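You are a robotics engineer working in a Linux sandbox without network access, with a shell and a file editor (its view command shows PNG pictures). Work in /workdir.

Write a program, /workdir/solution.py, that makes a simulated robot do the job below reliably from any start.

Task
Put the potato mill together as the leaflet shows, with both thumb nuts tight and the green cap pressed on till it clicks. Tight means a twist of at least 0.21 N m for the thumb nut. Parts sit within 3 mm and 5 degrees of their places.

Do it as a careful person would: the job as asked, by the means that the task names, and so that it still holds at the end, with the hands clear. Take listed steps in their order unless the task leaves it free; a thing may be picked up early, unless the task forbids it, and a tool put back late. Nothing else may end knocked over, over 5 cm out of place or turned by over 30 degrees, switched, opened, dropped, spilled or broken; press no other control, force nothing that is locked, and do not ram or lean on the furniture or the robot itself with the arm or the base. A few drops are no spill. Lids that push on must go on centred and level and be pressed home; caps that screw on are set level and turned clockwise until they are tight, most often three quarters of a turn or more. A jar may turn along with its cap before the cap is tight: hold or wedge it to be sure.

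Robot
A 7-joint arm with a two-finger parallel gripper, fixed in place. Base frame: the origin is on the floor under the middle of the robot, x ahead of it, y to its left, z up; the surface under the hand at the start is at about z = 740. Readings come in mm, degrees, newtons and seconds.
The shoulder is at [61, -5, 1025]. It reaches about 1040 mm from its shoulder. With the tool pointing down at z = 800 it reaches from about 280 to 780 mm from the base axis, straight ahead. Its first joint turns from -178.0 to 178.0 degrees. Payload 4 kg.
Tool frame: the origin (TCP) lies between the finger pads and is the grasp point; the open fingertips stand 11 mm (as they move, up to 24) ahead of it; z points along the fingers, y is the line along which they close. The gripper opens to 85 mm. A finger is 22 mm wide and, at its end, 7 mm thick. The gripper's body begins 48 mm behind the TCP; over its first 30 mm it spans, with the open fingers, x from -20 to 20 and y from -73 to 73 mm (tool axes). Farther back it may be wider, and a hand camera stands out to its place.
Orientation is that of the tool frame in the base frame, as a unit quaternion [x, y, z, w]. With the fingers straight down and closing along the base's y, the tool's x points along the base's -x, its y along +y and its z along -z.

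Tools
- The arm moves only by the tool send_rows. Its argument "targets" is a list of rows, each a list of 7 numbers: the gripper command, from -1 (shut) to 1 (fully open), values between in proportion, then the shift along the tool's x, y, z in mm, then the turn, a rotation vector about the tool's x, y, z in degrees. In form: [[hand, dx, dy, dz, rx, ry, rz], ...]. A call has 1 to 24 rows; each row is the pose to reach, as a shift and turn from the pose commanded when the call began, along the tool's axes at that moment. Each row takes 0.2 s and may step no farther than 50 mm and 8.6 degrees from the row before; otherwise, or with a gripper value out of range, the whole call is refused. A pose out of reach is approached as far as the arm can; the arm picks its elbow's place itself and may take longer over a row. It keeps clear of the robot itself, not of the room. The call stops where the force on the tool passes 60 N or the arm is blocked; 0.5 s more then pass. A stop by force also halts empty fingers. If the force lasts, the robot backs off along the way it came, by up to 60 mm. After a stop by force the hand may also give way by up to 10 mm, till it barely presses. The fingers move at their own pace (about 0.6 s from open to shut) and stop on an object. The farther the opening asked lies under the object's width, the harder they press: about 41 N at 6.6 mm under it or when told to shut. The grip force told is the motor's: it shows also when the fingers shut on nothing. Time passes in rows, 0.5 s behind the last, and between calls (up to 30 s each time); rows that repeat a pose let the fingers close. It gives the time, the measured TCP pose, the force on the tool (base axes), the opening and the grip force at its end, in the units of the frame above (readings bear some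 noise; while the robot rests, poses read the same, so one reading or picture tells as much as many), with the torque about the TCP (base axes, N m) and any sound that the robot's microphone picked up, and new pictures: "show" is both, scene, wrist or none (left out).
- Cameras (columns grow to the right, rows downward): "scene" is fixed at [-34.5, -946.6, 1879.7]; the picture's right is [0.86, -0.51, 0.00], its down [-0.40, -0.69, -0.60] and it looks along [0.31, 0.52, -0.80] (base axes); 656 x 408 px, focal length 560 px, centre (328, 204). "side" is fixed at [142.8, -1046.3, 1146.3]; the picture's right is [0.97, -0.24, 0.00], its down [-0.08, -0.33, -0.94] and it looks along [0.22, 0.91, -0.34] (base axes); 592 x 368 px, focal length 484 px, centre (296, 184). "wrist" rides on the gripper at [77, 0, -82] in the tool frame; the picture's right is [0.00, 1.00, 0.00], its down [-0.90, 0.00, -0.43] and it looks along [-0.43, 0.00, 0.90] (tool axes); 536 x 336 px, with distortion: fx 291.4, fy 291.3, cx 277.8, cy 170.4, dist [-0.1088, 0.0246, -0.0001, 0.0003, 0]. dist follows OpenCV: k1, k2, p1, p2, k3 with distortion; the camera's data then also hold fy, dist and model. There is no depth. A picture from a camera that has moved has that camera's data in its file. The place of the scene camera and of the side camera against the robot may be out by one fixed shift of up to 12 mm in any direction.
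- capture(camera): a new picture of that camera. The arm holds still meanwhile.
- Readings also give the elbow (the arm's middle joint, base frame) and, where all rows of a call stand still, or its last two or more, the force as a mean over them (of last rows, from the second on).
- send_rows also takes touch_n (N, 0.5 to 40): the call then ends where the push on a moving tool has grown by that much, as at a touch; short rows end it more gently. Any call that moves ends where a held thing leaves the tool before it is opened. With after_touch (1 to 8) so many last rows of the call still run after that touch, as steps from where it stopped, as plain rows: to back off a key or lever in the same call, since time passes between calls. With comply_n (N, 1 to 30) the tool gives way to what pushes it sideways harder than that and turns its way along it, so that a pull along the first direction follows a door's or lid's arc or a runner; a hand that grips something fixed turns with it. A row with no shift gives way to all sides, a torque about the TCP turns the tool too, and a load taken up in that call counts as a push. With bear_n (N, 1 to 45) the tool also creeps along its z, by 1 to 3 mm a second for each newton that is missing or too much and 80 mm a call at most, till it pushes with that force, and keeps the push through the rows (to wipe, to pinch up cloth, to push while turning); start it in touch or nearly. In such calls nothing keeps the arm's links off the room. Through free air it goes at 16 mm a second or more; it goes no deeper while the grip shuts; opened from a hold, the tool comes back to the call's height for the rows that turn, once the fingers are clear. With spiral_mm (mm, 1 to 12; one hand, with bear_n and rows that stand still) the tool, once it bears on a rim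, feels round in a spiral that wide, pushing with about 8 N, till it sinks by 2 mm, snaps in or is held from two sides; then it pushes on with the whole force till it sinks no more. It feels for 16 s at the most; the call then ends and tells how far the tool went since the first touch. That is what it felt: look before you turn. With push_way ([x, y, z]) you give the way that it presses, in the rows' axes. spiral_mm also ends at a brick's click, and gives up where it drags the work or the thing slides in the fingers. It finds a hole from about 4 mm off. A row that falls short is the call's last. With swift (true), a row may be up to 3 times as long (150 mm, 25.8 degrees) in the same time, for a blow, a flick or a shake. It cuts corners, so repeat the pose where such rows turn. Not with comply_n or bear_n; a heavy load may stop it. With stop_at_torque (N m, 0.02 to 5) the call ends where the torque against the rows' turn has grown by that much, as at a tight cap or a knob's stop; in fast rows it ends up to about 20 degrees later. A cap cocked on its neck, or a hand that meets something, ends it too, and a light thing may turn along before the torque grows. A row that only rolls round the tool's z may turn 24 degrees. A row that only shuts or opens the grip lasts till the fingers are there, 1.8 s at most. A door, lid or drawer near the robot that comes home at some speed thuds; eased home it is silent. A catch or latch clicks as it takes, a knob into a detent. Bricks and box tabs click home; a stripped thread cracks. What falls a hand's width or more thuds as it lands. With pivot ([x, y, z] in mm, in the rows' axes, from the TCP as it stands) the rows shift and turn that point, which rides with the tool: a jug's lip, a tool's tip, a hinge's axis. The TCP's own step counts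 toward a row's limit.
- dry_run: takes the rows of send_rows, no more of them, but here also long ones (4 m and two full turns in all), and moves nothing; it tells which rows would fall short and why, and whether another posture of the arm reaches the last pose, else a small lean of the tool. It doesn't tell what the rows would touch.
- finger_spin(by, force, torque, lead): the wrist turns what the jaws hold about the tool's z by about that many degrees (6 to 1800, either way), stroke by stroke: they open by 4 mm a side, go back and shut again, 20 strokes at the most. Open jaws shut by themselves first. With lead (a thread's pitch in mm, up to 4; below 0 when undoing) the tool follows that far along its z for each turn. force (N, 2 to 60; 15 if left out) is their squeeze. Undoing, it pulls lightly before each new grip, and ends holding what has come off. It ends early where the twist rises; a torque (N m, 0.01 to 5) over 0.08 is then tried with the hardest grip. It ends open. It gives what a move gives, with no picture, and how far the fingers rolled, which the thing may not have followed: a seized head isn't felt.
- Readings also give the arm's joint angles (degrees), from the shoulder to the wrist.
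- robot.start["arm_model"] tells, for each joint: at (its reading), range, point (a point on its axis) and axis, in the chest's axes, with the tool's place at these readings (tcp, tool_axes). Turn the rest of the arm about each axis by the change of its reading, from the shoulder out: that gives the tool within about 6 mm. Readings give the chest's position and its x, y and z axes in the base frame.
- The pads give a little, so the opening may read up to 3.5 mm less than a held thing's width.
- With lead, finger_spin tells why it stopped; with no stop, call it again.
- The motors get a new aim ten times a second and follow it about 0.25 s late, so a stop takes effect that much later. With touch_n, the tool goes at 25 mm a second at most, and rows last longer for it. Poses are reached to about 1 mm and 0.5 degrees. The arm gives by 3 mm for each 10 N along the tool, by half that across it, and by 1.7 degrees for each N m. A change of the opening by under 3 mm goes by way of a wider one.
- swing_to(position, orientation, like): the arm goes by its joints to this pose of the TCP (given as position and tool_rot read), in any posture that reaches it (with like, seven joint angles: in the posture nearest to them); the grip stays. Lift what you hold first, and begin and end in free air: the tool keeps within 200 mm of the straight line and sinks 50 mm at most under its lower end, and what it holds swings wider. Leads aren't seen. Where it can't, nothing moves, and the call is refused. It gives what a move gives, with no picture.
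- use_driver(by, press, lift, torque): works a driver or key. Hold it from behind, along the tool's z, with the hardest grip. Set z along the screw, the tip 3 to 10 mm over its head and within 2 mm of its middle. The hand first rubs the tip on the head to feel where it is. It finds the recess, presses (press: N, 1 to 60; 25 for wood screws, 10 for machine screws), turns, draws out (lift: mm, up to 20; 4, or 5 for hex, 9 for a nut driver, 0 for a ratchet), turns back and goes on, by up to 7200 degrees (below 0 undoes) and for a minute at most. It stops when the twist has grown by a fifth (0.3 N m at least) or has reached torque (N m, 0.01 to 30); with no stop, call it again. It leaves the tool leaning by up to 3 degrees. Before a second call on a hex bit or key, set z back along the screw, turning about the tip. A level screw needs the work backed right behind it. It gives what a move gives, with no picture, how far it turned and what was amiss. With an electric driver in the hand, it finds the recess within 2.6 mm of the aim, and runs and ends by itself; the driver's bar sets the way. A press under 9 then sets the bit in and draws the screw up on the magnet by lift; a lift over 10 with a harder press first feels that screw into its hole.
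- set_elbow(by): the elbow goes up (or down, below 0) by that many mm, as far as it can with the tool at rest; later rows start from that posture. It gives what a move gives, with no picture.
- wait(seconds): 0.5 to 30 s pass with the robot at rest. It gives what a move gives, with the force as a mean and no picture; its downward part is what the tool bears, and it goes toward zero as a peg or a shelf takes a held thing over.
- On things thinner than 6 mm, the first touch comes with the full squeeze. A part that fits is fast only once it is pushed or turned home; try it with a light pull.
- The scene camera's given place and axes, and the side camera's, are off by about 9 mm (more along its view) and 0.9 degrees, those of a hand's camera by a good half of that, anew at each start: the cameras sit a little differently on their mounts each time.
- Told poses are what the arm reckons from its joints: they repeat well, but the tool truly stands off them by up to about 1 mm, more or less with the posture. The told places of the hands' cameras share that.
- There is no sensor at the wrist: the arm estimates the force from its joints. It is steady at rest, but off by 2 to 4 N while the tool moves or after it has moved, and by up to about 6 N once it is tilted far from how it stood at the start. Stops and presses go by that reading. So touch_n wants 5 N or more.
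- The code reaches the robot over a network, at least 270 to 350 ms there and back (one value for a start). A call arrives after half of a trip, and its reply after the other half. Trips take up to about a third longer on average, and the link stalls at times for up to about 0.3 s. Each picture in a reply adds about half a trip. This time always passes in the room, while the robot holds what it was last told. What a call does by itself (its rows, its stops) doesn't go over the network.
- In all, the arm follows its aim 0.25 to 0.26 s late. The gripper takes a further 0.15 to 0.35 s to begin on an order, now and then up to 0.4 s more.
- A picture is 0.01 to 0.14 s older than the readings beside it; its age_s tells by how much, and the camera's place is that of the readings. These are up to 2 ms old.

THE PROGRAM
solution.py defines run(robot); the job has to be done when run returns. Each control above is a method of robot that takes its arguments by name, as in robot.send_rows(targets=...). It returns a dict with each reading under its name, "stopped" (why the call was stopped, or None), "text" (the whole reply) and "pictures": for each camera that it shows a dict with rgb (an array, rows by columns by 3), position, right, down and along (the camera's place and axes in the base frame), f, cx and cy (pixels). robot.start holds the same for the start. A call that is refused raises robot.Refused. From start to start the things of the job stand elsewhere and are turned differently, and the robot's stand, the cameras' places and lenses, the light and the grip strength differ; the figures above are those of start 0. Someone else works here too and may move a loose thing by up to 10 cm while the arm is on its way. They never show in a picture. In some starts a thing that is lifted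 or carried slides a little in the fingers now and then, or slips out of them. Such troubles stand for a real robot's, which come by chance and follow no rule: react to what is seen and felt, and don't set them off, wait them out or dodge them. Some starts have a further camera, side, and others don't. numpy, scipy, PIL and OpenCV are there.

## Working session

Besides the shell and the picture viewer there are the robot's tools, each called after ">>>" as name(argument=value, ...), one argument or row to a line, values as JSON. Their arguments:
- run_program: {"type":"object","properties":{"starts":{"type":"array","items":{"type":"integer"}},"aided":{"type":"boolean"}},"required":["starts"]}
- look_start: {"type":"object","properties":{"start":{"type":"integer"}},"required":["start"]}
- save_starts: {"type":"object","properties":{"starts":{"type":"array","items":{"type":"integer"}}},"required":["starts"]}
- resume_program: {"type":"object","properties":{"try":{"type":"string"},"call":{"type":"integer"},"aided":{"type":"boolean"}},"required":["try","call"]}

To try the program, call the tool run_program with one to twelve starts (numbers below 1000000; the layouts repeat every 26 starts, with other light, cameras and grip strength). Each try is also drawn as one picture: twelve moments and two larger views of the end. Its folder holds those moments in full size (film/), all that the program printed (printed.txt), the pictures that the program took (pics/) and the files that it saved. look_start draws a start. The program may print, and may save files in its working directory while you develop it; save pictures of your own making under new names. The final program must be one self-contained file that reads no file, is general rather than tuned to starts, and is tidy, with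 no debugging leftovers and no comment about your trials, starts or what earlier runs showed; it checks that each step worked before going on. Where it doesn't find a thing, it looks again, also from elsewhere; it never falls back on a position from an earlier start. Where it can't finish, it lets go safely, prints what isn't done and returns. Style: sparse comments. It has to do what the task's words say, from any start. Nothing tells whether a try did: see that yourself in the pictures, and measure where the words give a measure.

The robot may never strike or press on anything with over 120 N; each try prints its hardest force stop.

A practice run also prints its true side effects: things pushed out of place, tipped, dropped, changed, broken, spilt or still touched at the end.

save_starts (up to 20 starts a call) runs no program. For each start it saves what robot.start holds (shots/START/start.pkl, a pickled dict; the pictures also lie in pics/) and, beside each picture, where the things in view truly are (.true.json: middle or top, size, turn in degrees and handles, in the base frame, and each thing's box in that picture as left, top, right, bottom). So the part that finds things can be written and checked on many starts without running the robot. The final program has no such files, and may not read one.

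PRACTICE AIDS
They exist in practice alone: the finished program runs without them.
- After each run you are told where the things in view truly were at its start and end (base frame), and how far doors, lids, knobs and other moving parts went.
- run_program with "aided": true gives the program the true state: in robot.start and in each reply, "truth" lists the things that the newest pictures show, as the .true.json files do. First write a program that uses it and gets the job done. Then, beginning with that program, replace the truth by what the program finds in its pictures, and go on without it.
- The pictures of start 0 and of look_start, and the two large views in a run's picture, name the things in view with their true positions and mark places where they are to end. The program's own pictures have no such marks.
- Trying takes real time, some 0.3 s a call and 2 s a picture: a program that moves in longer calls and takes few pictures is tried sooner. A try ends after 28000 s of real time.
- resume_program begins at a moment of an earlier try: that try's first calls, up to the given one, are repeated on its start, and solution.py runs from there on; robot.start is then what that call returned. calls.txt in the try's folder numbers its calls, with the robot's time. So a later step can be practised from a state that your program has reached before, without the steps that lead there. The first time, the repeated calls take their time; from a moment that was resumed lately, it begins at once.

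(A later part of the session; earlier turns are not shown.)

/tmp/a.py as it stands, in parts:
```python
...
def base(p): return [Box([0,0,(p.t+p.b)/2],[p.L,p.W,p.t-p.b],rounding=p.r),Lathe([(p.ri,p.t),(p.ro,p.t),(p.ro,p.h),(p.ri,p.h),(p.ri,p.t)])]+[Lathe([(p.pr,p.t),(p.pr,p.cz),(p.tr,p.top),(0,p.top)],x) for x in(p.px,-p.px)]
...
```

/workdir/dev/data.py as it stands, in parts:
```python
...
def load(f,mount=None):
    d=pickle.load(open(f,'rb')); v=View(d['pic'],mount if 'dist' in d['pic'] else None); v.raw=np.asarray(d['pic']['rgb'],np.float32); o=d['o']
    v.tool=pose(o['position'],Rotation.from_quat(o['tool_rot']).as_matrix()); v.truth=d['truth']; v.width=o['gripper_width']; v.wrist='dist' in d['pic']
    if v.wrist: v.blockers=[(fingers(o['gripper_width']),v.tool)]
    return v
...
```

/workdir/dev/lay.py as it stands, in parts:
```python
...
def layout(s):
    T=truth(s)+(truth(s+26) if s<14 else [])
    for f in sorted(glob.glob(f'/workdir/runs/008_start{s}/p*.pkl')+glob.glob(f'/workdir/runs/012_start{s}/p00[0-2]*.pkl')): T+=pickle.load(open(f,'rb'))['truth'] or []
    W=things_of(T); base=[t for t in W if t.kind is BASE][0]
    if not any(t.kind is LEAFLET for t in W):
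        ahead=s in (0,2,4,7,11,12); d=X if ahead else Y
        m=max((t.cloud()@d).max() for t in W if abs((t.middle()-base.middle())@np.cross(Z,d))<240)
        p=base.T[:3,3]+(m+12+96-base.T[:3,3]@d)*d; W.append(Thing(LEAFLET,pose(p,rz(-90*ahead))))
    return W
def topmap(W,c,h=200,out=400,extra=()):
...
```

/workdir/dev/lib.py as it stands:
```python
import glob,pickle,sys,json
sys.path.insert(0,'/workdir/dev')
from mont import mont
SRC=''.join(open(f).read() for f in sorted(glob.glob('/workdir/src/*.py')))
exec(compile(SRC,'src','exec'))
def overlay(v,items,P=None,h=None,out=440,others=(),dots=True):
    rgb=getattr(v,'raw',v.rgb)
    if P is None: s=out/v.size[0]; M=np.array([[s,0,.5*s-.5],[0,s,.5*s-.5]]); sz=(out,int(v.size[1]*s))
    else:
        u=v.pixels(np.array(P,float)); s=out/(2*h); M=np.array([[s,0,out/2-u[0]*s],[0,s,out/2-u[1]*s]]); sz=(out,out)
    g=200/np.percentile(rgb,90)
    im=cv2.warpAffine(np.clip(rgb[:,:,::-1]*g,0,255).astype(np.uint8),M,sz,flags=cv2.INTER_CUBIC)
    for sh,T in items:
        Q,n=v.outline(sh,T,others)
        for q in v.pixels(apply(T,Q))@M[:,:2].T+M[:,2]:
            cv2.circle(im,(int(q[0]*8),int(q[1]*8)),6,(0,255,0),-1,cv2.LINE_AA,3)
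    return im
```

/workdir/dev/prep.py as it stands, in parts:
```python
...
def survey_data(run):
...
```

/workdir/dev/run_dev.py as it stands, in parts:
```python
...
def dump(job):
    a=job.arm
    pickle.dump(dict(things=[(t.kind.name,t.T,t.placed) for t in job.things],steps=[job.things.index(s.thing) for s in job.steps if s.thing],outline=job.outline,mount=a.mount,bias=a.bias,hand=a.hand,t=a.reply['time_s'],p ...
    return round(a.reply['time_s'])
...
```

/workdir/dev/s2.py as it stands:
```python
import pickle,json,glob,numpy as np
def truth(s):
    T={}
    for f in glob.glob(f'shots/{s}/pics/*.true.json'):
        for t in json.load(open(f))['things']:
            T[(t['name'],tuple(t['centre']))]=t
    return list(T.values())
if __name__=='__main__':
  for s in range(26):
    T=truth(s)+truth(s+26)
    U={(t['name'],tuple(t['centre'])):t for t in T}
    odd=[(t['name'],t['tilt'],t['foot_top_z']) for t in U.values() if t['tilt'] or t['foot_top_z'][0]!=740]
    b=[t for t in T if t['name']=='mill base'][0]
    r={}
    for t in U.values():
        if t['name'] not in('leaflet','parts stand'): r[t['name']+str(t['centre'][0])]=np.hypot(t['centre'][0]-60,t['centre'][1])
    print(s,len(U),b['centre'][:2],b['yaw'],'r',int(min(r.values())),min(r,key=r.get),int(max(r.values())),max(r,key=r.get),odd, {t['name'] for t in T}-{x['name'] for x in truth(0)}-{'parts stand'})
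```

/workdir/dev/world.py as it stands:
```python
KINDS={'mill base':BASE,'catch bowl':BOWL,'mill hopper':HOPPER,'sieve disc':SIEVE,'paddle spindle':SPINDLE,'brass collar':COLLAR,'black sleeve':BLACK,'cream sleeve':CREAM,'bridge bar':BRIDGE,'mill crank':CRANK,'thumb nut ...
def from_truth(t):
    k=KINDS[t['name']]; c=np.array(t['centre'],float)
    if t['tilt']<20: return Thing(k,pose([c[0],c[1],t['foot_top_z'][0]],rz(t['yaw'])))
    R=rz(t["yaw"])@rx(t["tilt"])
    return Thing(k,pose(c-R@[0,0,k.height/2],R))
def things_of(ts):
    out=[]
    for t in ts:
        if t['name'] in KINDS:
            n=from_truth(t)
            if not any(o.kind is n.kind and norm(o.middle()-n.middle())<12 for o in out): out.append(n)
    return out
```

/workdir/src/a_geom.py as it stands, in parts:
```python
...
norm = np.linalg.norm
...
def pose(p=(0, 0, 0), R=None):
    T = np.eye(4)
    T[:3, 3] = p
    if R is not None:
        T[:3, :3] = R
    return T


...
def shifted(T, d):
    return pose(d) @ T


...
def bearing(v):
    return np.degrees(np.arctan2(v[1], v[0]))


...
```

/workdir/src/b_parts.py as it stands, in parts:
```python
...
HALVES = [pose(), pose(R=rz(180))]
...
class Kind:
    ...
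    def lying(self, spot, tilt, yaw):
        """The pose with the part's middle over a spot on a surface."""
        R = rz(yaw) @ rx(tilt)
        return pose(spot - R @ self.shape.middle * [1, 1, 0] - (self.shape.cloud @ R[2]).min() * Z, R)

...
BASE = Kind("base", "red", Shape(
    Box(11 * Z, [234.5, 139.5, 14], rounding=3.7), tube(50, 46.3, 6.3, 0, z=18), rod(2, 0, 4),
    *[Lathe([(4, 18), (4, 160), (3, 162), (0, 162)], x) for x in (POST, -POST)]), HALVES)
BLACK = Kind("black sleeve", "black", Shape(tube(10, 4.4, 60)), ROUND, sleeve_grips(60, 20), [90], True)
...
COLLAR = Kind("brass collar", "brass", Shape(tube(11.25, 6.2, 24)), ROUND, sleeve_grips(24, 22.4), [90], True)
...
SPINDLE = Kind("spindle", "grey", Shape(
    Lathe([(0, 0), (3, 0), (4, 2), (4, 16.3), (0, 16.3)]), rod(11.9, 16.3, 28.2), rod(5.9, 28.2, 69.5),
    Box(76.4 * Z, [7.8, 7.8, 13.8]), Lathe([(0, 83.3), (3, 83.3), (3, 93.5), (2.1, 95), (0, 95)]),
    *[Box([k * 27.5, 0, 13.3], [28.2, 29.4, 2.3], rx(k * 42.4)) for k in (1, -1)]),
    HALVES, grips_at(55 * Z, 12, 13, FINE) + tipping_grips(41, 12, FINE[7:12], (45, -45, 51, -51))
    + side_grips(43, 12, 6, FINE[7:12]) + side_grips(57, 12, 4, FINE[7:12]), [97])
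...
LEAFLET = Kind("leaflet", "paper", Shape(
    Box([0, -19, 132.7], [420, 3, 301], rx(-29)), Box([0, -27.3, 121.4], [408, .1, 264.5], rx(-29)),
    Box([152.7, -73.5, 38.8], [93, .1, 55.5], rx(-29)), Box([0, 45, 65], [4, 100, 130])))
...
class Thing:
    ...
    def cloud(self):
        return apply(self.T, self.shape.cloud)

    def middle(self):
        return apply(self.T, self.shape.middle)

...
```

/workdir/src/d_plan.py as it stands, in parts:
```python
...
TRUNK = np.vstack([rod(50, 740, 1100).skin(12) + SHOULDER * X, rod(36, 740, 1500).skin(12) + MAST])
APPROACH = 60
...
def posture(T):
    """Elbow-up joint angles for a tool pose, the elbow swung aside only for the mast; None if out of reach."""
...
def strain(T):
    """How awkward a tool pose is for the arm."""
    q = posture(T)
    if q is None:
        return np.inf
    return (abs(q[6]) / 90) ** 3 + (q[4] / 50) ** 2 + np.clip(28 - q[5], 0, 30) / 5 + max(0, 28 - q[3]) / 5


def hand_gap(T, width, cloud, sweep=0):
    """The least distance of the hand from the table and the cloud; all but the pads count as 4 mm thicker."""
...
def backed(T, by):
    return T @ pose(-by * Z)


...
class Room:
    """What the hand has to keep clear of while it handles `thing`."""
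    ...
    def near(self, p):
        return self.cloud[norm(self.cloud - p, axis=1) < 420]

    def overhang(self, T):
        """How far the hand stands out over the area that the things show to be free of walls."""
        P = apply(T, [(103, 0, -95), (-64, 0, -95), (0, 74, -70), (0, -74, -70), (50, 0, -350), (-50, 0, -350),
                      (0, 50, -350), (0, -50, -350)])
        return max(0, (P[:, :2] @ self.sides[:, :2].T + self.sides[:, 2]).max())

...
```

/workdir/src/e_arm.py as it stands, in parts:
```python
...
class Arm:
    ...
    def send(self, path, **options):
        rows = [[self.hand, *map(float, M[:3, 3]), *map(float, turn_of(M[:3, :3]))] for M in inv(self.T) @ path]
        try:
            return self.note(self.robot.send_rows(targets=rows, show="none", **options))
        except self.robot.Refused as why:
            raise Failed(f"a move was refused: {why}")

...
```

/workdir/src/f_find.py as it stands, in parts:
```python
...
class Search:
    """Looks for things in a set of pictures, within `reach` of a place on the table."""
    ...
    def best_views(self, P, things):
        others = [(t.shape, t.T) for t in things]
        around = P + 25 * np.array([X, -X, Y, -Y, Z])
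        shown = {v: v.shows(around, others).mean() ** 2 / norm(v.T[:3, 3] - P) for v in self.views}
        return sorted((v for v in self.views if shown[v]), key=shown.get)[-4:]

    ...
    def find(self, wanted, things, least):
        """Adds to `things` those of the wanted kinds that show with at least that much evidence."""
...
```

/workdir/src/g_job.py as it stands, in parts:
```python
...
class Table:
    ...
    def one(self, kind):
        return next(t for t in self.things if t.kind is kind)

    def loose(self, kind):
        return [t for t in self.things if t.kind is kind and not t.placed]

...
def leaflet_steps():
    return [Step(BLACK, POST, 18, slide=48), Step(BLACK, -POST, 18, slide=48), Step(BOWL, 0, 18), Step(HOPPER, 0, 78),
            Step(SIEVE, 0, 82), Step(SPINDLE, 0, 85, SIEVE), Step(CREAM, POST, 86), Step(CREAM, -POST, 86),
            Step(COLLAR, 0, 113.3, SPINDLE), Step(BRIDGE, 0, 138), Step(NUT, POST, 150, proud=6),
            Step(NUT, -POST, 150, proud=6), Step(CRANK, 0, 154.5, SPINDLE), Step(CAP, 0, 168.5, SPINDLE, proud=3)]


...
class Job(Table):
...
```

```bash
cd /workdir && grep -E '^  #3(0[0-9]|1[0-4]|5[4-9]|6[0-3]|7[0-7]) ' runs/012_start13/log.txt | sed 's/; the commanded pose is now the measured one//; s/the torque grew by the amount asked/TQ/; s/send_rows //' | cut -c1-300
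```

```text
  #300 swing_to {} t 583.9 p [189.3, 584.0, 963.5] F [-1, -1, 0] w 43.5 q [76, 44, -3, 57, 2, 79, 85]  
  #301 {'touch_n': 10, 'n': 11, 'to': [0.0, -0.4, 0.1, 45.6, -0.1, -0.1, -0.1]} t 586.9 p [189.8, 584.4, 917.3] F [0, -2, 2] w 43.2 q [76, 45, -4, 62, 3, 73, 85]  
  #302 {'n': 1, 'to': [-0.4, 0.0, 0.0, 0.0, 0.0, 0.0, 0.0]} t 588.2 p [189.9, 585.0, 917.6] F [0, 0, 1] w 29.2 q [76, 45, -2, 62, 2, 72, 86]  
  #303 {'stop_at_torque': 0.175, 'n': 23, 'to': [-0.4, 0.0, -1.1, 1.2, -0.1, -0.4, 176.3]} t 590.9 p [189.6, 585.2, 917.6] F [0, -2, 2] w 28.9 q [81, 45, 7, 62, -5, 72, 45] stopped in row 8: TQ 
  #304 {'n': 1, 'to': [0.0, 0.0, 0.0, 0.0, 0.0, 0.0, 0.0]} t 592.3 p [189.6, 585.2, 917.5] F [0, -2, 2] w 43.2 q [81, 45, 7, 62, -5, 72, 45]  
  #305 {'n': 7, 'to': [0.0, -1.1, -0.6, -0.4, 0.1, -0.0, -44.9]} t 594.5 p [189.2, 583.8, 918.1] F [-1, -3, 1] w 43.2 q [75, 45, -5, 62, 4, 73, 84]  
  #306 {'n': 1, 'to': [-1.0, 0.0, 0.0, 0.0, 0.0, 0.0, 0.0]} t 596.4 p [189.7, 585.2, 918.3] F [0, 1, 2] w 29.6 q [75, 45, -5, 62, 4, 72, 84]  
  #307 {'stop_at_torque': 0.35, 'n': 21, 'to': [-1.0, -0.2, -1.2, 0.6, 0.1, 0.2, 24.0]} t 601.3 p [189.7, 585.1, 918.1] F [-1, 4, 1] w 29.6 q [78, 45, 2, 63, -1, 72, 64]  
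  #308 {'n': 1, 'to': [0.0, 0.0, 0.0, 0.0, 0.0, 0.0, 0.0]} t 603.1 p [189.8, 585.1, 918.1] F [-1, -1, 1] w 43.5 q [78, 45, 2, 62, -1, 72, 64]  
  #309 {'n': 4, 'to': [0.0, -0.6, -1.0, 0.2, 0.2, -0.0, -23.7]} t 604.7 p [189.3, 581.4, 916.9] F [0, -1, 1] w 43.5 q [75, 45, -4, 63, 3, 72, 84]  
  #310 {'n': 1, 'to': [-0.4, 0.0, 0.0, 0.0, 0.0, 0.0, 0.0]} t 606.8 p [190.1, 584.7, 918.3] F [2, 5, 1] w 29.6 q [75, 45, -4, 62, 3, 72, 84]  
  #311 {'stop_at_torque': 0.175, 'n': 23, 'to': [-0.4, 0.3, -0.8, 1.9, -0.1, -0.4, 175.6]} t 612.2 p [188.1, 585.2, 917.5] F [-1, 6, 1] w 28.9 q [93, 48, 35, 63, -26, 76, -73]  
  #312 {'n': 1, 'to': [0.0, 0.0, 0.0, 0.0, 0.0, 0.0, 0.0]} t 614.0 p [188.1, 585.2, 917.5] F [-1, -2, 0] w 43.2 q [93, 48, 35, 63, -26, 76, -73]  
  #313 {'n': 23, 'to': [0.0, 1.7, 0.9, -0.4, -0.6, 0.1, -175.4]} t 619.4 p [189.8, 579.8, 916.0] F [-1, -2, 0] w 43.2 q [74, 45, -6, 63, 5, 72, 83]  
  #314 {'n': 1, 'to': [-0.4, 0.0, 0.0, 0.0, 0.0, 0.0, 0.0]} t 621.0 p [191.7, 584.0, 916.9] F [1, 9, 1] w 29.2 q [74, 45, -6, 62, 5, 72, 83]  
  #354 {'n': 1, 'to': [-0.4, 0.0, 0.0, 0.0, 0.0, 0.0, 0.0]} t 749.9 p [186.3, 584.4, 917.6] F [-2, -7, 2] w 29.9 q [72, 46, -12, 63, 9, 72, 81]  
  #355 {'stop_at_torque': 0.175, 'n': 23, 'to': [-0.4, -3.3, 0.5, 1.2, -0.1, -0.4, 176.3]} t 755.3 p [193.9, 582.2, 916.4] F [1, -8, 3] w 29.9 q [90, 47, 28, 63, -20, 74, -76]  
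  #356 {'n': 1, 'to': [0.0, 0.0, 0.0, 0.0, 0.0, 0.0, 0.0]} t 757.1 p [193.9, 582.2, 916.4] F [-2, -1, 1] w 42.8 q [90, 46, 28, 64, -20, 74, -76]  
  #357 {'n': 23, 'to': [0.0, -4.6, -0.8, -1.5, 0.1, 0.1, -176.2]} t 762.6 p [186.2, 587.8, 917.3] F [0, -1, 2] w 42.8 q [72, 46, -13, 62, 10, 73, 80]  
  #358 {'n': 1, 'to': [-0.4, 0.0, 0.0, 0.0, 0.0, 0.0, 0.0]} t 764.2 p [185.1, 584.6, 918.0] F [-2, -8, 5] w 29.9 q [72, 46, -13, 62, 10, 73, 80]  
  #359 {'stop_at_torque': 0.175, 'n': 23, 'to': [-0.4, -4.5, 0.6, 1.6, -0.2, 0.2, 176.3]} t 769.6 p [194.1, 582.4, 916.5] F [2, -9, 6] w 29.6 q [90, 47, 27, 63, -19, 75, -78]  
  #360 {'n': 1, 'to': [0.0, 0.0, 0.0, 0.0, 0.0, 0.0, 0.0]} t 771.4 p [194.1, 582.3, 916.5] F [0, 0, 2] w 43.5 q [90, 47, 27, 63, -19, 75, -78]  
  #361 {'n': 23, 'to': [0.0, -4.7, -0.6, -1.4, 0.9, 0.6, -176.8]} t 776.8 p [185.7, 588.9, 917.2] F [0, -3, 2] w 43.5 q [70, 46, -16, 62, 12, 72, 80]  
  #362 {'n': 1, 'to': [-0.4, 0.0, 0.0, 0.0, 0.0, 0.0, 0.0]} t 778.2 p [184.5, 584.7, 917.1] F [-2, -8, 4] w 29.6 q [70, 46, -16, 62, 12, 73, 80]  
  #363 {'stop_at_torque': 0.175, 'n': 23, 'to': [-0.4, -5.1, 0.7, 0.6, -0.8, -0.3, 176.9]} t 785.6 p [193.2, 582.9, 917.0] F [-1, -10, 5] w 29.6 q [89, 46, 25, 63, -18, 74, -78]  
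  #370 {'n': 1, 'to': [-0.4, 0.0, 0.0, 0.0, 0.0, 0.0, 0.0]} t 808.5 p [186.2, 584.8, 916.8] F [-4, -13, 5] w 29.6 q [70, 47, -18, 61, 13, 74, 79]  
  #371 {'stop_at_torque': 0.175, 'n': 23, 'to': [-0.4, -3.5, 0.1, 0.4, -0.5, 0.6, 176.3]} t 813.7 p [207.4, 585.0, 918.9] F [1, -2, 2] w 40.1 q [86, 46, 21, 63, -14, 73, -62] stopped in row 23: the held thing left the tool 
  #372 {'n': 1, 'to': [0.0, 0.0, 0.0, 0.0, 0.0, 0.0, 0.0]} t 815.1 p [207.8, 585.3, 918.2] F [2, -1, 2] w 42.8 q [86, 46, 21, 63, -14, 73, -62]  
  #373 {'n': 21, 'to': [0.0, -18.2, -0.2, -0.1, 1.8, -0.8, -159.2]} t 820.1 p [189.8, 584.0, 918.3] F [0, -2, 2] w 42.8 q [70, 46, -17, 62, 13, 73, 79]  
  #374 {'n': 1, 'to': [-1.0, 0.0, 0.0, 0.0, 0.0, 0.0, 0.0]} t 822.0 p [188.9, 581.3, 918.4] F [-2, -8, 5] w 29.6 q [70, 46, -17, 62, 13, 73, 79]  
  #375 {'stop_at_torque': 0.35, 'n': 22, 'to': [-1.0, 0.1, 2.8, 0.7, -0.3, 0.2, 24.3]} t 823.4 p [189.0, 581.2, 918.4] F [-1, -2, 2] w 29.6 q [70, 46, -17, 62, 13, 73, 77] stopped in row 3: TQ 
  #376 {'n': 1, 'to': [0.0, 0.0, 0.0, 0.0, 0.0, 0.0, 0.0]} t 824.8 p [189.0, 581.3, 918.5] F [-1, -2, 2] w 43.5 q [70, 46, -17, 62, 13, 73, 77]  
  #377 {'n': 1, 'to': [0.0, 0.2, 2.8, 0.6, -0.3, 0.1, -1.3]} t 825.8 p [189.6, 583.5, 917.7] F [-1, -3, 2] w 43.5 q [69, 46, -17, 62, 13, 73, 78]  
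```

```bash
cd /workdir && for s in 16 18 23; do echo "--- $s"; grep -v '^  #' runs/012_start$s/log.txt | grep -B7 -A7 TROUBLE | grep -v '^run\|^firm' | cut -c1-190; done; for s in 12 13 16 23; do grep -B1 'left the tool' runs/012_start$s/log.txt | cut -c1-260; done
```

```text
--- 16
mate [731, 598] [0.14, -0.03, 0.0] [0.02, -0.02, 0.15] TRUE-est [-0.7, 0.5, 0.9] c [116, 544, 873] yaw -1.0/179 tilt 0/0.2
down left 0.31 rise 66.7 [0.51, -0.26] [1.0, -0.3, -0.5]
placed 0.83 [0.18, -0.05, 0.0] TRUE-est [-0.9, 0.6, 0.1] c [116, 544, 865] yaw 167.0/-76 tilt 0/0.2
===== bridge 220 448
plan [(np.float64(0.0), 4)] 0
pick bridge lean 0.0 cost 4.35 support 0.9 moved 1.64 TRUE-est [-1.3, 2.0, 0.0] c [61, 418, 746] yaw 4.0/-176 tilt 0/0.0
width 17.8 17
TROUBLE it slipped out of the fingers
base now [-0.89, -0.06, 0.0] TRUE-est [-1.8, 1.2, 0.4] c [115, 543, 821] yaw -1.0/-1 tilt 0/0.2
seated? [465, 165] [-0.22, 0.19, -0.21] 0.01
found bridge [121.15, 0.89] TRUE-est [-1.5, 1.6, 0.0] c [45, 417, 746] yaw 9.0/9 tilt 0/0.0
plan [(np.float64(0.0), 4)] 0
pick bridge lean 0.0 cost 4.39 support 0.91 moved 0.62 TRUE-est [-2.0, 1.9, 0.0] c [45, 417, 746] yaw 9.0/-171 tilt 0/0.0
width 17.8 17
in hand 0.86 0.86 shift [-0.32, 0.28, -0.28] turn [0.03, -0.04, -0.39] TRUE-est [-1.1, 2.0, 0.8] c [115, 543, 948] yaw -1.0/179 tilt 0/0.2
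--- 18
in hand 0.77 0.77 shift [-0.07, 0.01, 0.04] turn [0.07, -0.08, 0.01] TRUE-est [-0.3, 2.0, 0.4] c [46, 484, 944] yaw 86.0/-114 tilt 0/0.4
mate [746, 692] [0.03, 0.13, -0.18] [-0.03, -0.07, -0.01] TRUE-est [0.3, 1.6, 0.5] c [139, 469, 821] yaw -9.0/171 tilt 0/0.1
down left 0.3 rise 144.0 [-0.15, 0.36] [1.2, -5.5, 2.3]
placed 0.91 [0.17, -0.23, 0.0] TRUE-est [-0.1, 1.2, 0.7] c [46, 483, 788] yaw 99.0/-114 tilt 0/0.1
===== black sleeve 41 128
plan [(-114, 6), (45, 32)] 0
pick black sleeve lean -114 cost 5.61 support 0.15 moved 4.79 TRUE-est [57.6, 12.8, -1.9] c [417, 613, 749] yaw -176.0/96 tilt 90/85.9
TROUBLE it is not where it was
base now [0.0, 0.0, 0.0] TRUE-est [0.3, 1.6, 0.5] c [139, 469, 821] yaw -9.0/171 tilt 0/0.1
found black sleeve [35.5, 0.89] TRUE-est [-0.1, 2.0, 0.7] c [417, 613, 749] yaw -176.0/4 tilt 90/91.0
plan [(-114, 5), (45, 32)] 0
pick black sleeve lean -114 cost 5.27 support 0.93 moved 3.39 TRUE-est [1.4, -0.8, 1.9] c [417, 613, 749] yaw -176.0/98 tilt 90/89.7
width 18.9 20
  slid? 0.79 [0.05, 0.86, -2.2] [0.01, 0.1, 0.03]
in hand 0.67 0.79 shift [0.05, 0.86, -2.2] turn [0.01, 0.1, 0.03] TRUE-est [1.5, 1.4, 0.9] c [335, 298, 787] yaw -92.0/-84 tilt 90/90.0
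--
in hand 0.41 0.56 shift [-0.93, 0.3, 1.39] turn [0.06, -1.66, -0.08] TRUE-est [-0.1, 2.8, 0.9] c [139, 471, 949] yaw 12.0/-23 tilt 0/1.7
mate [196, 183] [0.25, 0.44, 0.02] [0.04, 0.0, -0.09] TRUE-est [0.3, 1.0, 0.6] c [139, 469, 821] yaw -9.0/171 tilt 0/0.2
  slid? 0.54 [0.31, 1.11, -0.57] [0.22, 0.55, -0.05]
in hand 0.54 0.54 shift [-0.1, 0.41, 0.02] turn [0.06, 0.13, -0.04] TRUE-est [0.4, 2.7, 1.9] c [139, 471, 805] yaw 11.0/-24 tilt 1/0.1
mate [173, 153] [0.11, -0.3, -0.24] [0.0, -0.05, -0.0] TRUE-est [0.2, 1.3, 0.9] c [139, 469, 821] yaw -9.0/171 tilt 0/0.3
down left 0.94 rise 8 [0.78, 0.06] [1.0, -1.5, 0.2]
placed 0.47 [-0.5, 0.61, 0.0] TRUE-est [0.6, 2.8, 0.9] c [139, 471, 784] yaw 11.0/-24 tilt 0/0.3
TROUBLE it does not show in its place
base now [0.0, 0.0, 0.0] TRUE-est [0.2, 1.3, 0.9] c [139, 469, 821] yaw -9.0/171 tilt 0/0.3
seated? [405, 325] [0.57, 1.55, 0.22] 0.8
===== hopper 122 311
plan [(np.float64(0.0), 1)] 0
pick hopper lean 0.0 cost 1.33 support 0.82 moved 0.7 TRUE-est [-0.8, 1.6, 0.0] c [-199, 586, 766] yaw -81.0/-82 tilt 0/0.0
width 3.5 3
  slid? 0.65 [-2.11, 2.05, 2.02] [-0.62, -0.07, -1.6]
--- 23
placed 0.82 [0.27, -0.42, 0.0] TRUE-est [-1.8, -0.7, 0.6] c [143, 481, 788] yaw -127.0/-71 tilt 0/0.1
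===== bowl 86 200
plan [(np.float64(0.0), 1)] 0
pick bowl lean 0.0 cost 1.17 support 0.57 moved 0.94 TRUE-est [-1.8, -0.5, 0.0] c [-250, 382, 766] yaw -133.0/-60 tilt 0/0.0
width 5.7 3
  slid? 0.52 [-2.57, 0.2, 1.89] [0.03, -1.46, -0.08]
in hand 0.38 0.38 shift [-0.27, 0.36, -0.01] turn [0.03, 0.27, -0.08] TRUE-est [-0.4, 0.8, 0.6] c [52, 500, 950] yaw -98.0/-26 tilt 0/0.2
TROUBLE it does not show in the fingers
  slid? 0.58 [-1.93, 0.6, 0.64] [-1.77, -1.05, -0.02]
in hand 0.41 0.58 shift [-1.93, 0.6, 0.64] turn [-1.77, -1.05, -0.02] TRUE-est [0.2, 1.9, 1.1] c [-248, 383, 801] yaw -133.0/-60 tilt 0/2.1
base now [-0.46, -0.02, 0.0] TRUE-est [-0.8, 0.2, 0.6] c [51, 500, 821] yaw -11.0/169 tilt 0/0.1
seated? [475, 161] [-0.77, -0.18, 0.2] 0.04
base now [0.25, 0.62, 0.0] TRUE-est [-1.0, -0.5, 0.6] c [51, 500, 821] yaw -11.0/169 tilt 0/0.1
found bowl [58.97, 0.84] TRUE-est [-1.0, -0.7, 0.0] c [-249, 385, 766] yaw -133.0/0 tilt 0/0.0
plan [(np.float64(0.0), 1)] 0
--
mate [133, 123] [-0.06, -0.01, -0.21] [-0.01, 0.03, -0.08] TRUE-est [-0.6, -0.4, 0.9] c [51, 500, 821] yaw -11.0/169 tilt 0/0.1
down left 1.67 rise 76.0 [0.53, 0.12] [-1.4, -3.0, 3.1]
placed 0.84 [0.51, -0.52, 0.0] TRUE-est [-0.5, -1.4, 0.9] c [144, 481, 852] yaw -3.0/-26 tilt 180/0.1
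===== brass collar 290 607
plan [(np.float64(-12.000000000000002), 4)] 0
pick brass collar lean -12.0 cost 4.14 support 0.88 moved 0.42 TRUE-est [-2.1, -0.4, 0.0] c [392, 272, 752] yaw -113.0/-90 tilt 0/0.0
width 22.8 22.4
TROUBLE it slipped out of the fingers
base now [0.17, -0.04, 0.0] TRUE-est [-0.8, -0.4, 0.9] c [51, 500, 821] yaw -11.0/169 tilt 0/0.1
seated? [243, 129] [0.36, -0.82, 0.22] 0.0
found brass collar [20.52, 0.92] TRUE-est [0.2, 0.2, 0.0] c [314, 444, 752] yaw -57.0/0 tilt 0/0.0
FAILED no grip was found for it
real 1052.79 cpu 98.05 sim 644.2
  #51 send_rows {'n': 7, 'to': [-1.0, -0.2, -0.6, -135.4, 0.0, 0.0, 0.0]} t 130.6 p [345.4, -102.7, 972.4] F [-1, 0, -2] w 19.2 q [-22, 5, -1, 116, 0, 59, 35]  
  #52 swing_to {} t 134.2 p [590.6, -141.0, 985.5] F [-1, 0, -1] w 0.0 q [-15, 35, 0, 68, 0, 76, -3] the held thing left the tool; the commanded pose is now the measured one heard: thud | stopped: the held thing left the tool; the commanded pose is now the mea
  #47 send_rows {'n': 6, 'to': [-1.0, 0.1, -0.2, -124.9, 0.0, 0.0, 0.0]} t 129.9 p [288.2, 565.0, 972.3] F [1, -3, 0] w 18.4 q [68, 45, 0, 53, 0, 82, -23]  
  #48 swing_to {} t 132.1 p [185.0, 563.0, 985.1] F [-2, -1, 2] w 0.0 q [77, 39, -1, 61, 1, 79, -4] the held thing left the tool; the commanded pose is now the measured one heard: thud | stopped: the held thing left the tool; the commanded pose is now the meas
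--
  #370 send_rows {'n': 1, 'to': [-0.4, 0.0, 0.0, 0.0, 0.0, 0.0, 0.0]} t 808.5 p [186.2, 584.8, 916.8] F [-4, -13, 5] w 29.6 q [70, 47, -18, 61, 13, 74, 79]  
  #371 send_rows {'stop_at_torque': 0.175, 'n': 23, 'to': [-0.4, -3.5, 0.1, 0.4, -0.5, 0.6, 176.3]} t 813.7 p [207.4, 585.0, 918.9] F [1, -2, 2] w 40.1 q [86, 46, 21, 63, -14, 73, -62] stopped in row 23: the held thing left the tool; the commanded pose is now 
run stopped in row 23: the held thing left the tool; the commanded pose is now the measured one 40.1 [0.4, -0.17, -0.13] [0.9, -2.2, 1.7]
  #229 send_rows {'n': 5, 'to': [-1.0, 0.1, 0.1, -35.0, 0.0, 0.0, 0.0]} t 468.4 p [19.8, 414.4, 803.1] F [2, 0, -2] w 17.8 q [92, 35, -5, 111, 5, 35, -96]  
  #230 send_rows {'n': 8, 'to': [-1.0, 0.3, 0.7, -169.5, 0.0, 0.0, 0.0]} t 471.0 p [19.8, 414.1, 944.0] F [0, 0, 1] w 0.0 q [91, 21, -7, 101, 3, 58, -94] stopped in row 8: the held thing left the tool; the commanded pose is now the measured one 
  #299 send_rows {'n': 5, 'to': [-1.0, -19.0, 0.7, -88.5, 0.0, 0.0, 0.0]} t 626.7 p [393.9, 274.1, 895.9] F [0, -1, 0] w 22.8 q [46, 32, 0, 94, 10, 63, 39]  
  #300 swing_to {} t 630.1 p [50.2, 483.9, 972.4] F [0, -3, 0] w 0.0 q [91, 36, -2, 70, 2, 86, 1] the held thing left the tool; the commanded pose is now the measured one heard: thud | stopped: the held thing left the tool; the commanded pose is now the measur
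```

```bash
cd /workdir
cat > dev/state.py <<'EOF'
from lay import *
def load_state(f):
    s=pickle.load(open(f,'rb')); job=Job.__new__(Job); job.steps=leaflet_steps(); K={k.name:k for k in KINDS.values()}; job.things=[]
    for n,T,pl in s['things']:
        job.things.append(Thing(K[n],T)); job.things[-1].placed=pl
    for st,i in zip(job.steps,s['steps']): st.thing=job.things[i]
    job.outline=s['outline']; return job
def last(run): return sorted(glob.glob(f'/workdir/runs/{run}/state*.pkl'))[-1]
def why(thing,room,n=8):
    kind=thing.kind; starts=[thing.T@F@S for F in kind.flips for S in kind.turns]; cl=room.near(thing.T[:3,3]); out=[]
    for g in kind.grips:
        for S in starts:
            T=S@g.T
            if T[2,2]<-.55 and abs(T[2,1])<.45:
                out.append((round(hand_gap(T,g.open,cl,APPROACH),1),round(strain(T),1),posture(backed(T,APPROACH)) is not None,posture(shifted(T,35*Z)) is not None,round(float(g.lean)),g.open,round(room.overhang(T)),round(bearing(T[:3,0]))))
    ok=[o for o in out if o[1]<99]; print(len(out),'reachable',len(ok))
    for o in sorted(ok,key=lambda o:-o[0])[:n]: print('  ',*o)
EOF
cat > /tmp/t.py <<'EOF'
import sys; sys.path.insert(0,'/workdir/dev')
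from state import *
ims=[]
job=load_state(last('012_start12')); t=job.loose(BLACK)[0]; t.T=BLACK.lying(np.array([604.4,-122,758]),90,115); why(t,Room(job.things,t)); ims.append(topmap(job.things,t.middle()))
job=load_state(last('012_start20')); t=job.loose(BLACK)[0]; why(t,Room(job.things,t)); ims.append(topmap(job.things,t.middle()))
job=load_state(last('012_start23')); t=job.loose(COLLAR)[0]; t.T=pose([314,444,740]); why(t,Room(job.things,t)); ims.append(topmap(job.things,t.middle()))
cv2.imwrite('view/a.png',np.hstack(ims))
EOF
export OMP_NUM_THREADS=1 OPENBLAS_NUM_THREADS=1; python /tmp/t.py
```

```text
192 reachable 102
   0.1 5.6 True True -45 34 0 10
   -0.3 5.6 True True -45 27 0 10
   -1.6 2.7 True True 45 34 0 -170
   -1.6 2.7 True True 45 27 0 -170
   -1.7 8.3 True True -45 34 0 25
   -1.7 8.3 True True -45 27 0 25
   -2.2 8.5 True True -48 34 0 25
   -2.2 8.5 True True -48 27 0 25
528 reachable 8
   0.5 0.1 True True 45 34 23 60
   0.5 0.1 True True 45 27 23 60
   -4.3 1.0 True True 48 34 24 60
   -4.3 1.0 True True 48 27 24 60
   -6.4 0.1 True True 45 34 0 45
   -6.4 0.1 True True 45 27 0 45
   -8.5 1.0 True True 48 34 0 45
   -8.5 1.0 True True 48 27 0 45
528 reachable 312
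   1.2 0.0 True True -24 29.4 0 75
   1.1 1.1 True True 12 29.4 0 90
   1.1 4.0 True True -12 29.4 0 -90
   0.9 6.3 False True 45 36.4 0 45
   0.8 6.0 False True 45 36.4 0 60
   0.8 0.0 True True 0 29.4 0 90
   0.7 6.5 True True 24 29.4 0 90
   0.7 5.2 True True -24 29.4 0 -90
```

View /workdir/view/a.png

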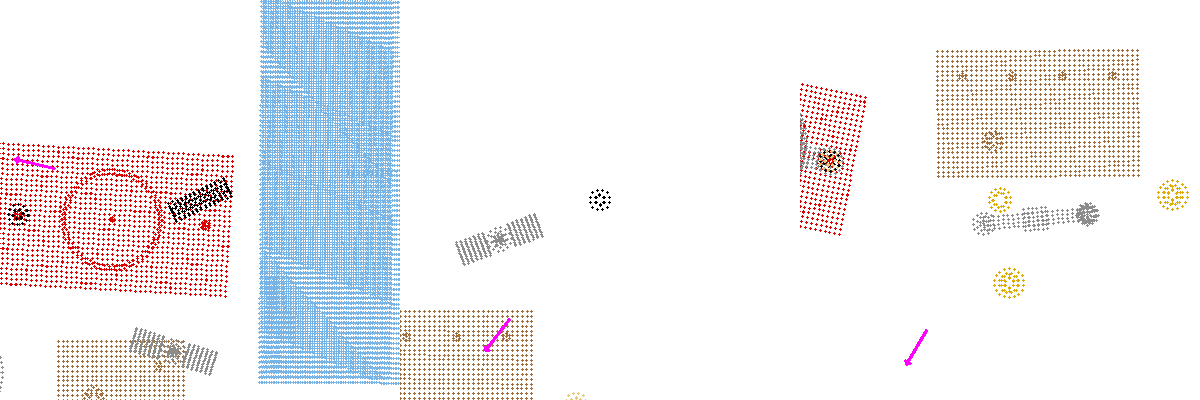

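```bash
cd /workdir && cat dev/findtest.py dev/prep.py dev/data.py dev/show.py dev/mont.py; ls runs/008_start2 runs/008_start10
```

```text
from prep import *
import time
def report(found,W,S):
    for t in found:
        c=[w for w in W if w.kind is t.kind]
        f=[f for f in S.found if f[2] is t][0]
        rival=max([g[:2] for g in S.found if g[2].kind is t.kind and all(norm(g[2].middle()-w.middle())>20 for w in c)],default=(0,0))
        if not c: print('   ',t.kind.name,'no truth',t.middle().round(),np.round(f[:2],2)); continue
        w=min(c,key=lambda w:norm(w.middle()-t.middle())); e=norm(w.middle()-t.middle())
        a=min(norm(turn_of(t.T[:3,:3].T@(w.T@F@s)[:3,:3])) for F in t.kind.flips for s in t.kind.turns)
        if t.kind.turns is ROUND: a=min(angle(t.T[:3,2],(w.T@F)[:3,2]) for F in t.kind.flips)
        bad=e>2.5 or a>4 or f[1]<.7 or rival[0]>.5*f[0] or f[0]<12
        if bad or VERB: print('   ','BAD' if e>5 or a>8 else '',t.kind.name,'err',round(e,1),round(a,1),'ev',np.round(f[:2],2),'rival',np.round(rival,2))
VERB=len(sys.argv)<=2
for run in sys.argv[1:]:
    V,W,m=survey_data(run); base=[t for t in W if t.kind is BASE][0]
    t0=time.time(); S=Search(V,base.T[:3,3],620); things=[]; print(run)
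    for wave in ([BASE],[LEAFLET],[STAND],[BRIDGE],[SIEVE],[HOPPER],[BOWL],[CAP],[NUT,NUT,COLLAR],[CREAM,CREAM],[BLACK,BLACK],[CRANK],[SPINDLE]):
        n=len(things); t1=time.time(); miss=S.find(wave,things,10)
        report(things[n:],W,S)
        if miss: print('    missing',[k.name for k in miss],round(time.time()-t1,1))
    print('  t',round(time.time()-t0),flush=True)
# calibrated survey data cached for offline perception tests
from data import *
def survey_data(run):
    V,W=survey_of(run); import os
    f=f'/workdir/runs/{run}/cal.pkl'
    if not os.path.exists(f):
        base=[t for t in W if t.kind is BASE]
        m=calibrate(V,base,np.eye(4),(12,8,5,3,2))
        m=calibrate(V,[t for t in W if t.kind is not LEAFLET and t.T[2,2]>.9],m,(3,2,1.5,1.2))
        pickle.dump((m,[t.T for t in W]),open(f,'wb'))
    m,Ts=pickle.load(open(f,'rb'))
    for v in V: v.T=v.told@m
    for t,T in zip(W,Ts): t.T=T
    return V,W,m
from lib import *
exec(open('/workdir/dev/world.py').read())
def load(f,mount=None):
    d=pickle.load(open(f,'rb')); v=View(d['pic'],mount if 'dist' in d['pic'] else None); v.raw=np.asarray(d['pic']['rgb'],np.float32); o=d['o']
    v.tool=pose(o['position'],Rotation.from_quat(o['tool_rot']).as_matrix()); v.truth=d['truth']; v.width=o['gripper_width']; v.wrist='dist' in d['pic']
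    if v.wrist: v.blockers=[(fingers(o['gripper_width']),v.tool)]
    return v
def survey_of(run,n=9):
    V=[load(f) for f in sorted(glob.glob(f'/workdir/runs/{run}/p*.pkl'))[:n+1]]
    W=things_of([t for v in V for t in v.truth or []])
    return [v for v in V if v.wrist][:n],W
import sys; sys.path.insert(0,'/workdir/dev')
from mont import mont
import pickle,cv2,numpy as np
run=sys.argv[1]; ims=[]
for n in sys.argv[4:]:
    a=np.asarray(pickle.load(open(f'/workdir/runs/{run}/p{int(n):04d}.pkl','rb'))['pic']['rgb'])
    ims.append(np.clip(a[:,:,::-1]*(220/np.percentile(a,95)),0,255).astype(np.uint8))
mont(ims,'/workdir/view/a.png',int(sys.argv[2]),float(sys.argv[3]),sys.argv[4:])
import sys,cv2,numpy as np
def mont(files,out,cols=3,scale=1.0,labels=None):
    ims=[]
    for i,f in enumerate(files):
        im=cv2.imread(f) if isinstance(f,str) else f.copy()
        if scale!=1: im=cv2.resize(im,None,fx=scale,fy=scale,interpolation=cv2.INTER_CUBIC if scale>1 else cv2.INTER_AREA)
        l=labels[i] if labels else (f[-34:] if isinstance(f,str) else str(i))
        cv2.putText(im,l,(3,14),0,0.45,(0,255,255),1)
        ims.append(im)
    h=max(i.shape[0] for i in ims); w=max(i.shape[1] for i in ims)
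    rows=(len(ims)+cols-1)//cols
    M=np.zeros((rows*h,cols*w,3),np.uint8)
    for i,im in enumerate(ims): M[i//cols*h:i//cols*h+im.shape[0],i%cols*w:i%cols*w+im.shape[1]]=im
    cv2.imwrite(out,M)
if __name__=='__main__':
    mont(sys.argv[4:],sys.argv[1],int(sys.argv[2]),float(sys.argv[3]))
runs/008_start10:
cal.pkl
calls.txt
film
film.png
log.txt
p0003.pkl
p0005.pkl
p0007.pkl
p0009.pkl
p0011.pkl
p0013.pkl
p0015.pkl
p0017.pkl
p0019.pkl
p0020.pkl
pics
printed.txt
solution.py

runs/008_start2:
cal.pkl
calls.txt
film
film.png
log.txt
p0003.pkl
p0005.pkl
p0007.pkl
p0009.pkl
p0011.pkl
p0013.pkl
p0015.pkl
p0017.pkl
p0019.pkl
p0020.pkl
pics
printed.txt
solution.py
```

```bash
cd /workdir && cat > /tmp/t.py <<'EOF'
import sys; sys.path.insert(0,'/workdir/dev')
from prep import *
s=int(sys.argv[1]); run=f'008_start{s}'
V,W,m=survey_data(run); base=[t for t in W if t.kind is BASE][0]
things=[t for t in W if t.kind is not SPINDLE]; S=Search(V,base.T[:3,3],620); print(S.find([SPINDLE],things,10)); t=things[-1]
print([f[:2] for f in S.found if f[2] is t], t.T.round(2))
pickle.dump(dict(things=[(t.kind.name,t.T,False) for t in things],steps=[],outline=np.vstack([t.cloud() for t in things if t.kind is not LEAFLET])),open(f'dev/lay{s}.pkl','wb'))
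vs=S.best_views(t.middle(),things[:-1])
cv2.imwrite(f'view/b{s}.png',np.hstack([overlay(v,[(t.shape,t.T)],t.middle(),65*v.f[0]/norm(v.T[:3,3]-t.middle())*1.3,380) for v in vs]))
EOF
export OMP_NUM_THREADS=1 OPENBLAS_NUM_THREADS=1; python /tmp/t.py 2 & python /tmp/t.py 10; wait; python dev/mont.py view/a.png 1 1 view/b2.png view/b10.png
```

```text
[]
[(np.float64(76.25), np.float64(0.8794326241134752))] [[ 3.3000e-01 -1.2000e-01 -9.4000e-01  3.6419e+02]
 [-9.4000e-01 -8.0000e-02 -3.2000e-01  4.3709e+02]
 [-4.0000e-02  9.9000e-01 -1.4000e-01  7.5464e+02]
 [ 0.0000e+00  0.0000e+00  0.0000e+00  1.0000e+00]]
[]
[(np.float64(53.2375), np.float64(0.77217125382263))] [[-9.9000e-01  1.3000e-01  3.0000e-02  3.9576e+02]
 [ 6.0000e-02  1.8000e-01  9.8000e-01  5.1291e+02]
 [ 1.2000e-01  9.7000e-01 -1.9000e-01  7.5803e+02]
 [ 0.0000e+00  0.0000e+00  0.0000e+00  1.0000e+00]]
```

View /workdir/view/a.png

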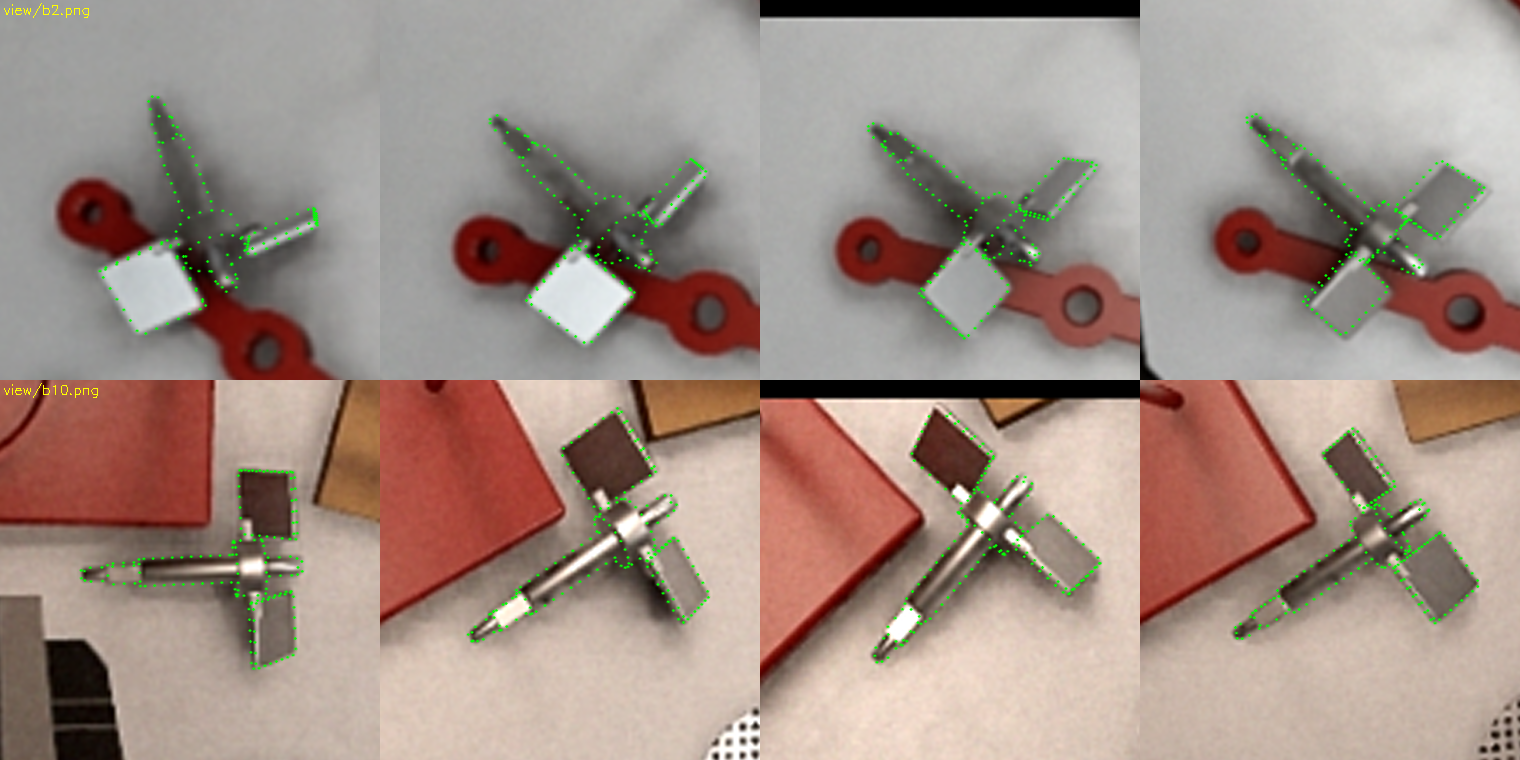

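```bash
cd /workdir && cat > /tmp/t.py <<'EOF'
import sys; sys.path.insert(0,'/workdir/dev')
from state import *
ims=[]
for s in (2,10):
    job=load_state(f'dev/lay{s}.pkl'); t=job.loose(SPINDLE)[0]; why(t,Room(job.things,t),10); ims.append(topmap(job.things,t.middle()))
    print(job.one(BASE).T[:3].round(1))
cv2.imwrite('view/a.png',np.hstack(ims))
# free lying spindle
t=Thing(SPINDLE,SPINDLE.lying(np.array([500,0,740.]),97,90)); why(t,Room([t],t),14); print(t.T.round(2))
for g in SPINDLE.grips:
    if abs(g.lean)>=45 and g.open>20 and abs(bearing(g.T[:3,1]))%180<1: print(round(g.lean),g.at.round(),round(hand_gap(shifted(g.T,1000*Z),g.open,SPINDLE.shape.cloud+1000*Z,APPROACH),1), [round(hand_gap(t.T@S@g.T,g.open,TRUNK),1) for S in HALVES])
EOF
export OMP_NUM_THREADS=1 OPENBLAS_NUM_THREADS=1; python /tmp/t.py
```

```text
244 reachable 58
   7.8 0.2 True True 114 19 0 85
   7.7 0.1 True True 102 19 0 87
   6.0 0.0 True True 102 19 0 89
   5.3 0.1 True True 114 19 0 89
   4.4 0.1 True True 102 26 0 87
   4.4 0.2 True True 114 26 0 85
   4.2 0.0 True True 102 26 0 89
   3.7 0.1 True True 114 26 0 89
   2.8 0.1 True True 102 19 0 91
   2.1 0.0 True True 90 26 0 88
[[-1.000e-01  1.000e+00  0.000e+00  5.628e+02]
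 [-1.000e+00 -1.000e-01  0.000e+00  4.591e+02]
 [ 0.000e+00  0.000e+00  1.000e+00  7.400e+02]]
256 reachable 180
   -1 2.8 True True 48 26 0 -144
   -1 6.6 False True -48 26 0 -3
   -1 6.9 True True -48 26 0 6
   -1 7.7 True True -48 26 0 16
   -1 8.7 False True -48 26 0 27
   -1 3.0 True True 45 26 0 -142
   -1 7.0 True True -45 26 0 5
   -1 7.7 True True -45 26 0 16
   -1 8.6 True True -45 26 0 28
   -1 2.7 True True 51 26 0 -146
[[ 1.000e+00 -2.000e-01  0.000e+00  1.915e+02]
 [ 2.000e-01  1.000e+00  0.000e+00  4.816e+02]
 [ 0.000e+00  0.000e+00  1.000e+00  7.400e+02]]
260 reachable 130
   30 0.0 True True 90 26 64 0
   30 0.7 True True 102 26 63 2
   30 1.0 True True 102 26 41 0
   30 0.7 True True 102 26 70 -2
   30 0.0 True True 78 26 116 0
   30 7.0 True True 114 26 41 4
   30 5.5 True True 114 26 32 0
   30 7.0 True True 114 26 65 -4
   30 0.0 True True 66 26 183 0
   30 7.1 True True -114 26 41 -176
   30 7.1 True True -114 26 65 176
   30 0.0 True True 90 26 78 0
   30 0.4 True True 102 26 67 2
   30 0.7 True True 102 26 54 0
[[ 0.0000e+00  1.2000e-01  9.9000e-01  4.5285e+02]
 [ 1.0000e+00 -0.0000e+00 -0.0000e+00  0.0000e+00]
 [ 0.0000e+00  9.9000e-01 -1.2000e-01  7.5525e+02]
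 [ 0.0000e+00  0.0000e+00  0.0000e+00  1.0000e+00]]
48 [ 0.  0. 55.] 3.1 [-1, -1]
-48 [ 0.  0. 55.] 3.1 [-1, -1]
45 [ 0.  0. 41.] 4.3 [-1, -1]
-45 [ 0.  0. 41.] 4.3 [-1, 30]
51 [ 0.  0. 41.] 5.0 [-1, -1]
-51 [ 0.  0. 41.] 5.0 [-1, 30]
90 [ 0.  0. 43.] 4.0 [30, -1]
102 [ 0.  0. 43.] 3.0 [30, -1]
78 [ 0.  0. 43.] 4.0 [30, -1]
114 [ 0.  0. 43.] 1.1 [30, -1]
66 [ 0.  0. 43.] 4.6 [30, -1]
-90 [ 0.  0. 43.] 4.0 [-1, 30]
-78 [ 0.  0. 43.] 4.0 [-1, 30]
-102 [ 0.  0. 43.] 3.0 [-1, 30]
-66 [ 0.  0. 43.] 4.6 [-1, 30]
-114 [ 0.  0. 43.] 1.1 [-1, 30]
90 [ 0.  0. 57.] 7.0 [30, -1]
102 [ 0.  0. 57.] 7.1 [30, -1]
78 [ 0.  0. 57.] 7.1 [30, -1]
114 [ 0.  0. 57.] 7.1 [30, -1]
66 [ 0.  0. 57.] 7.1 [30, -1]
-90 [ 0.  0. 57.] 7.0 [-1, 30]
-78 [ 0.  0. 57.] 7.1 [-1, 30]
-102 [ 0.  0. 57.] 7.1 [-1, 30]
-66 [ 0.  0. 57.] 7.1 [-1, 30]
-114 [ 0.  0. 57.] 7.1 [-1, 30]
```

View /workdir/view/a.png

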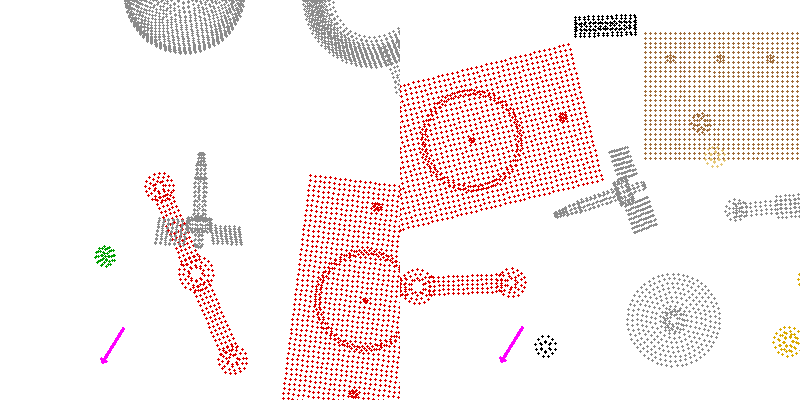

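```bash
cd /workdir && grep -n 'capture' runs/012_start20/log.txt | tail -7 | tr '\n' ' '; sed -n '/^width/,/^in hand/p' runs/012_start20/log.txt | cut -c1-200; grep -B6 '^in hand 0.38' runs/012_start23/log.txt | grep capture;  grep -B6 '^placed 0.47' runs/012_start18/log.txt | grep capture; grep -B6 '^in hand 0.41 0.56' runs/012_start18/log.txt | grep capture
```

```text
43:  #24 capture wrist 52:  #31 capture wrist 57:  #33 capture wrist 67:  #39 capture wrist 77:  #45 capture wrist 87:  #51 capture wrist 99:  #59 capture wrist width 18.6 20
  #28 send_rows {'n': 5, 'to': [-1.0, 7.2, -0.1, -34.2, 0.0, 0.0, 0.0]} t 91.1 p [597.7, 382.2, 839.0] F [0, -3, -1] w 18.6 q [38, 50, 1, 68, 5, 50, -25]  
  #29 send_rows {'n': 5, 'to': [-1.0, 18.6, -0.3, -87.9, 0.0, 0.0, 0.0]} t 93.1 p [597.0, 382.3, 929.2] F [0, -1, -1] w 18.6 q [38, 45, 1, 61, 4, 62, -24]  
  #30 swing_to {} t 96.3 p [280.3, 545.0, 987.6] F [1, -2, 1] w 18.2 q [67, 32, -1, 75, 0, 61, 1]  
  #31 capture wrist
  slid? 0.7 [-4.28, 0.32, 5.87] [0.04, 4.61, 0.01]
in hand 0.35 0.7 shift [-4.28, 0.32, 5.87] turn [0.04, 4.61, 0.01] TRUE-est [-0.0, 4.0, 9.3] c [281, 547, 956] yaw -90.0/-111 tilt 1/4.6
  #99 capture wrist
  #114 capture wrist
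  #105 capture wrist
```

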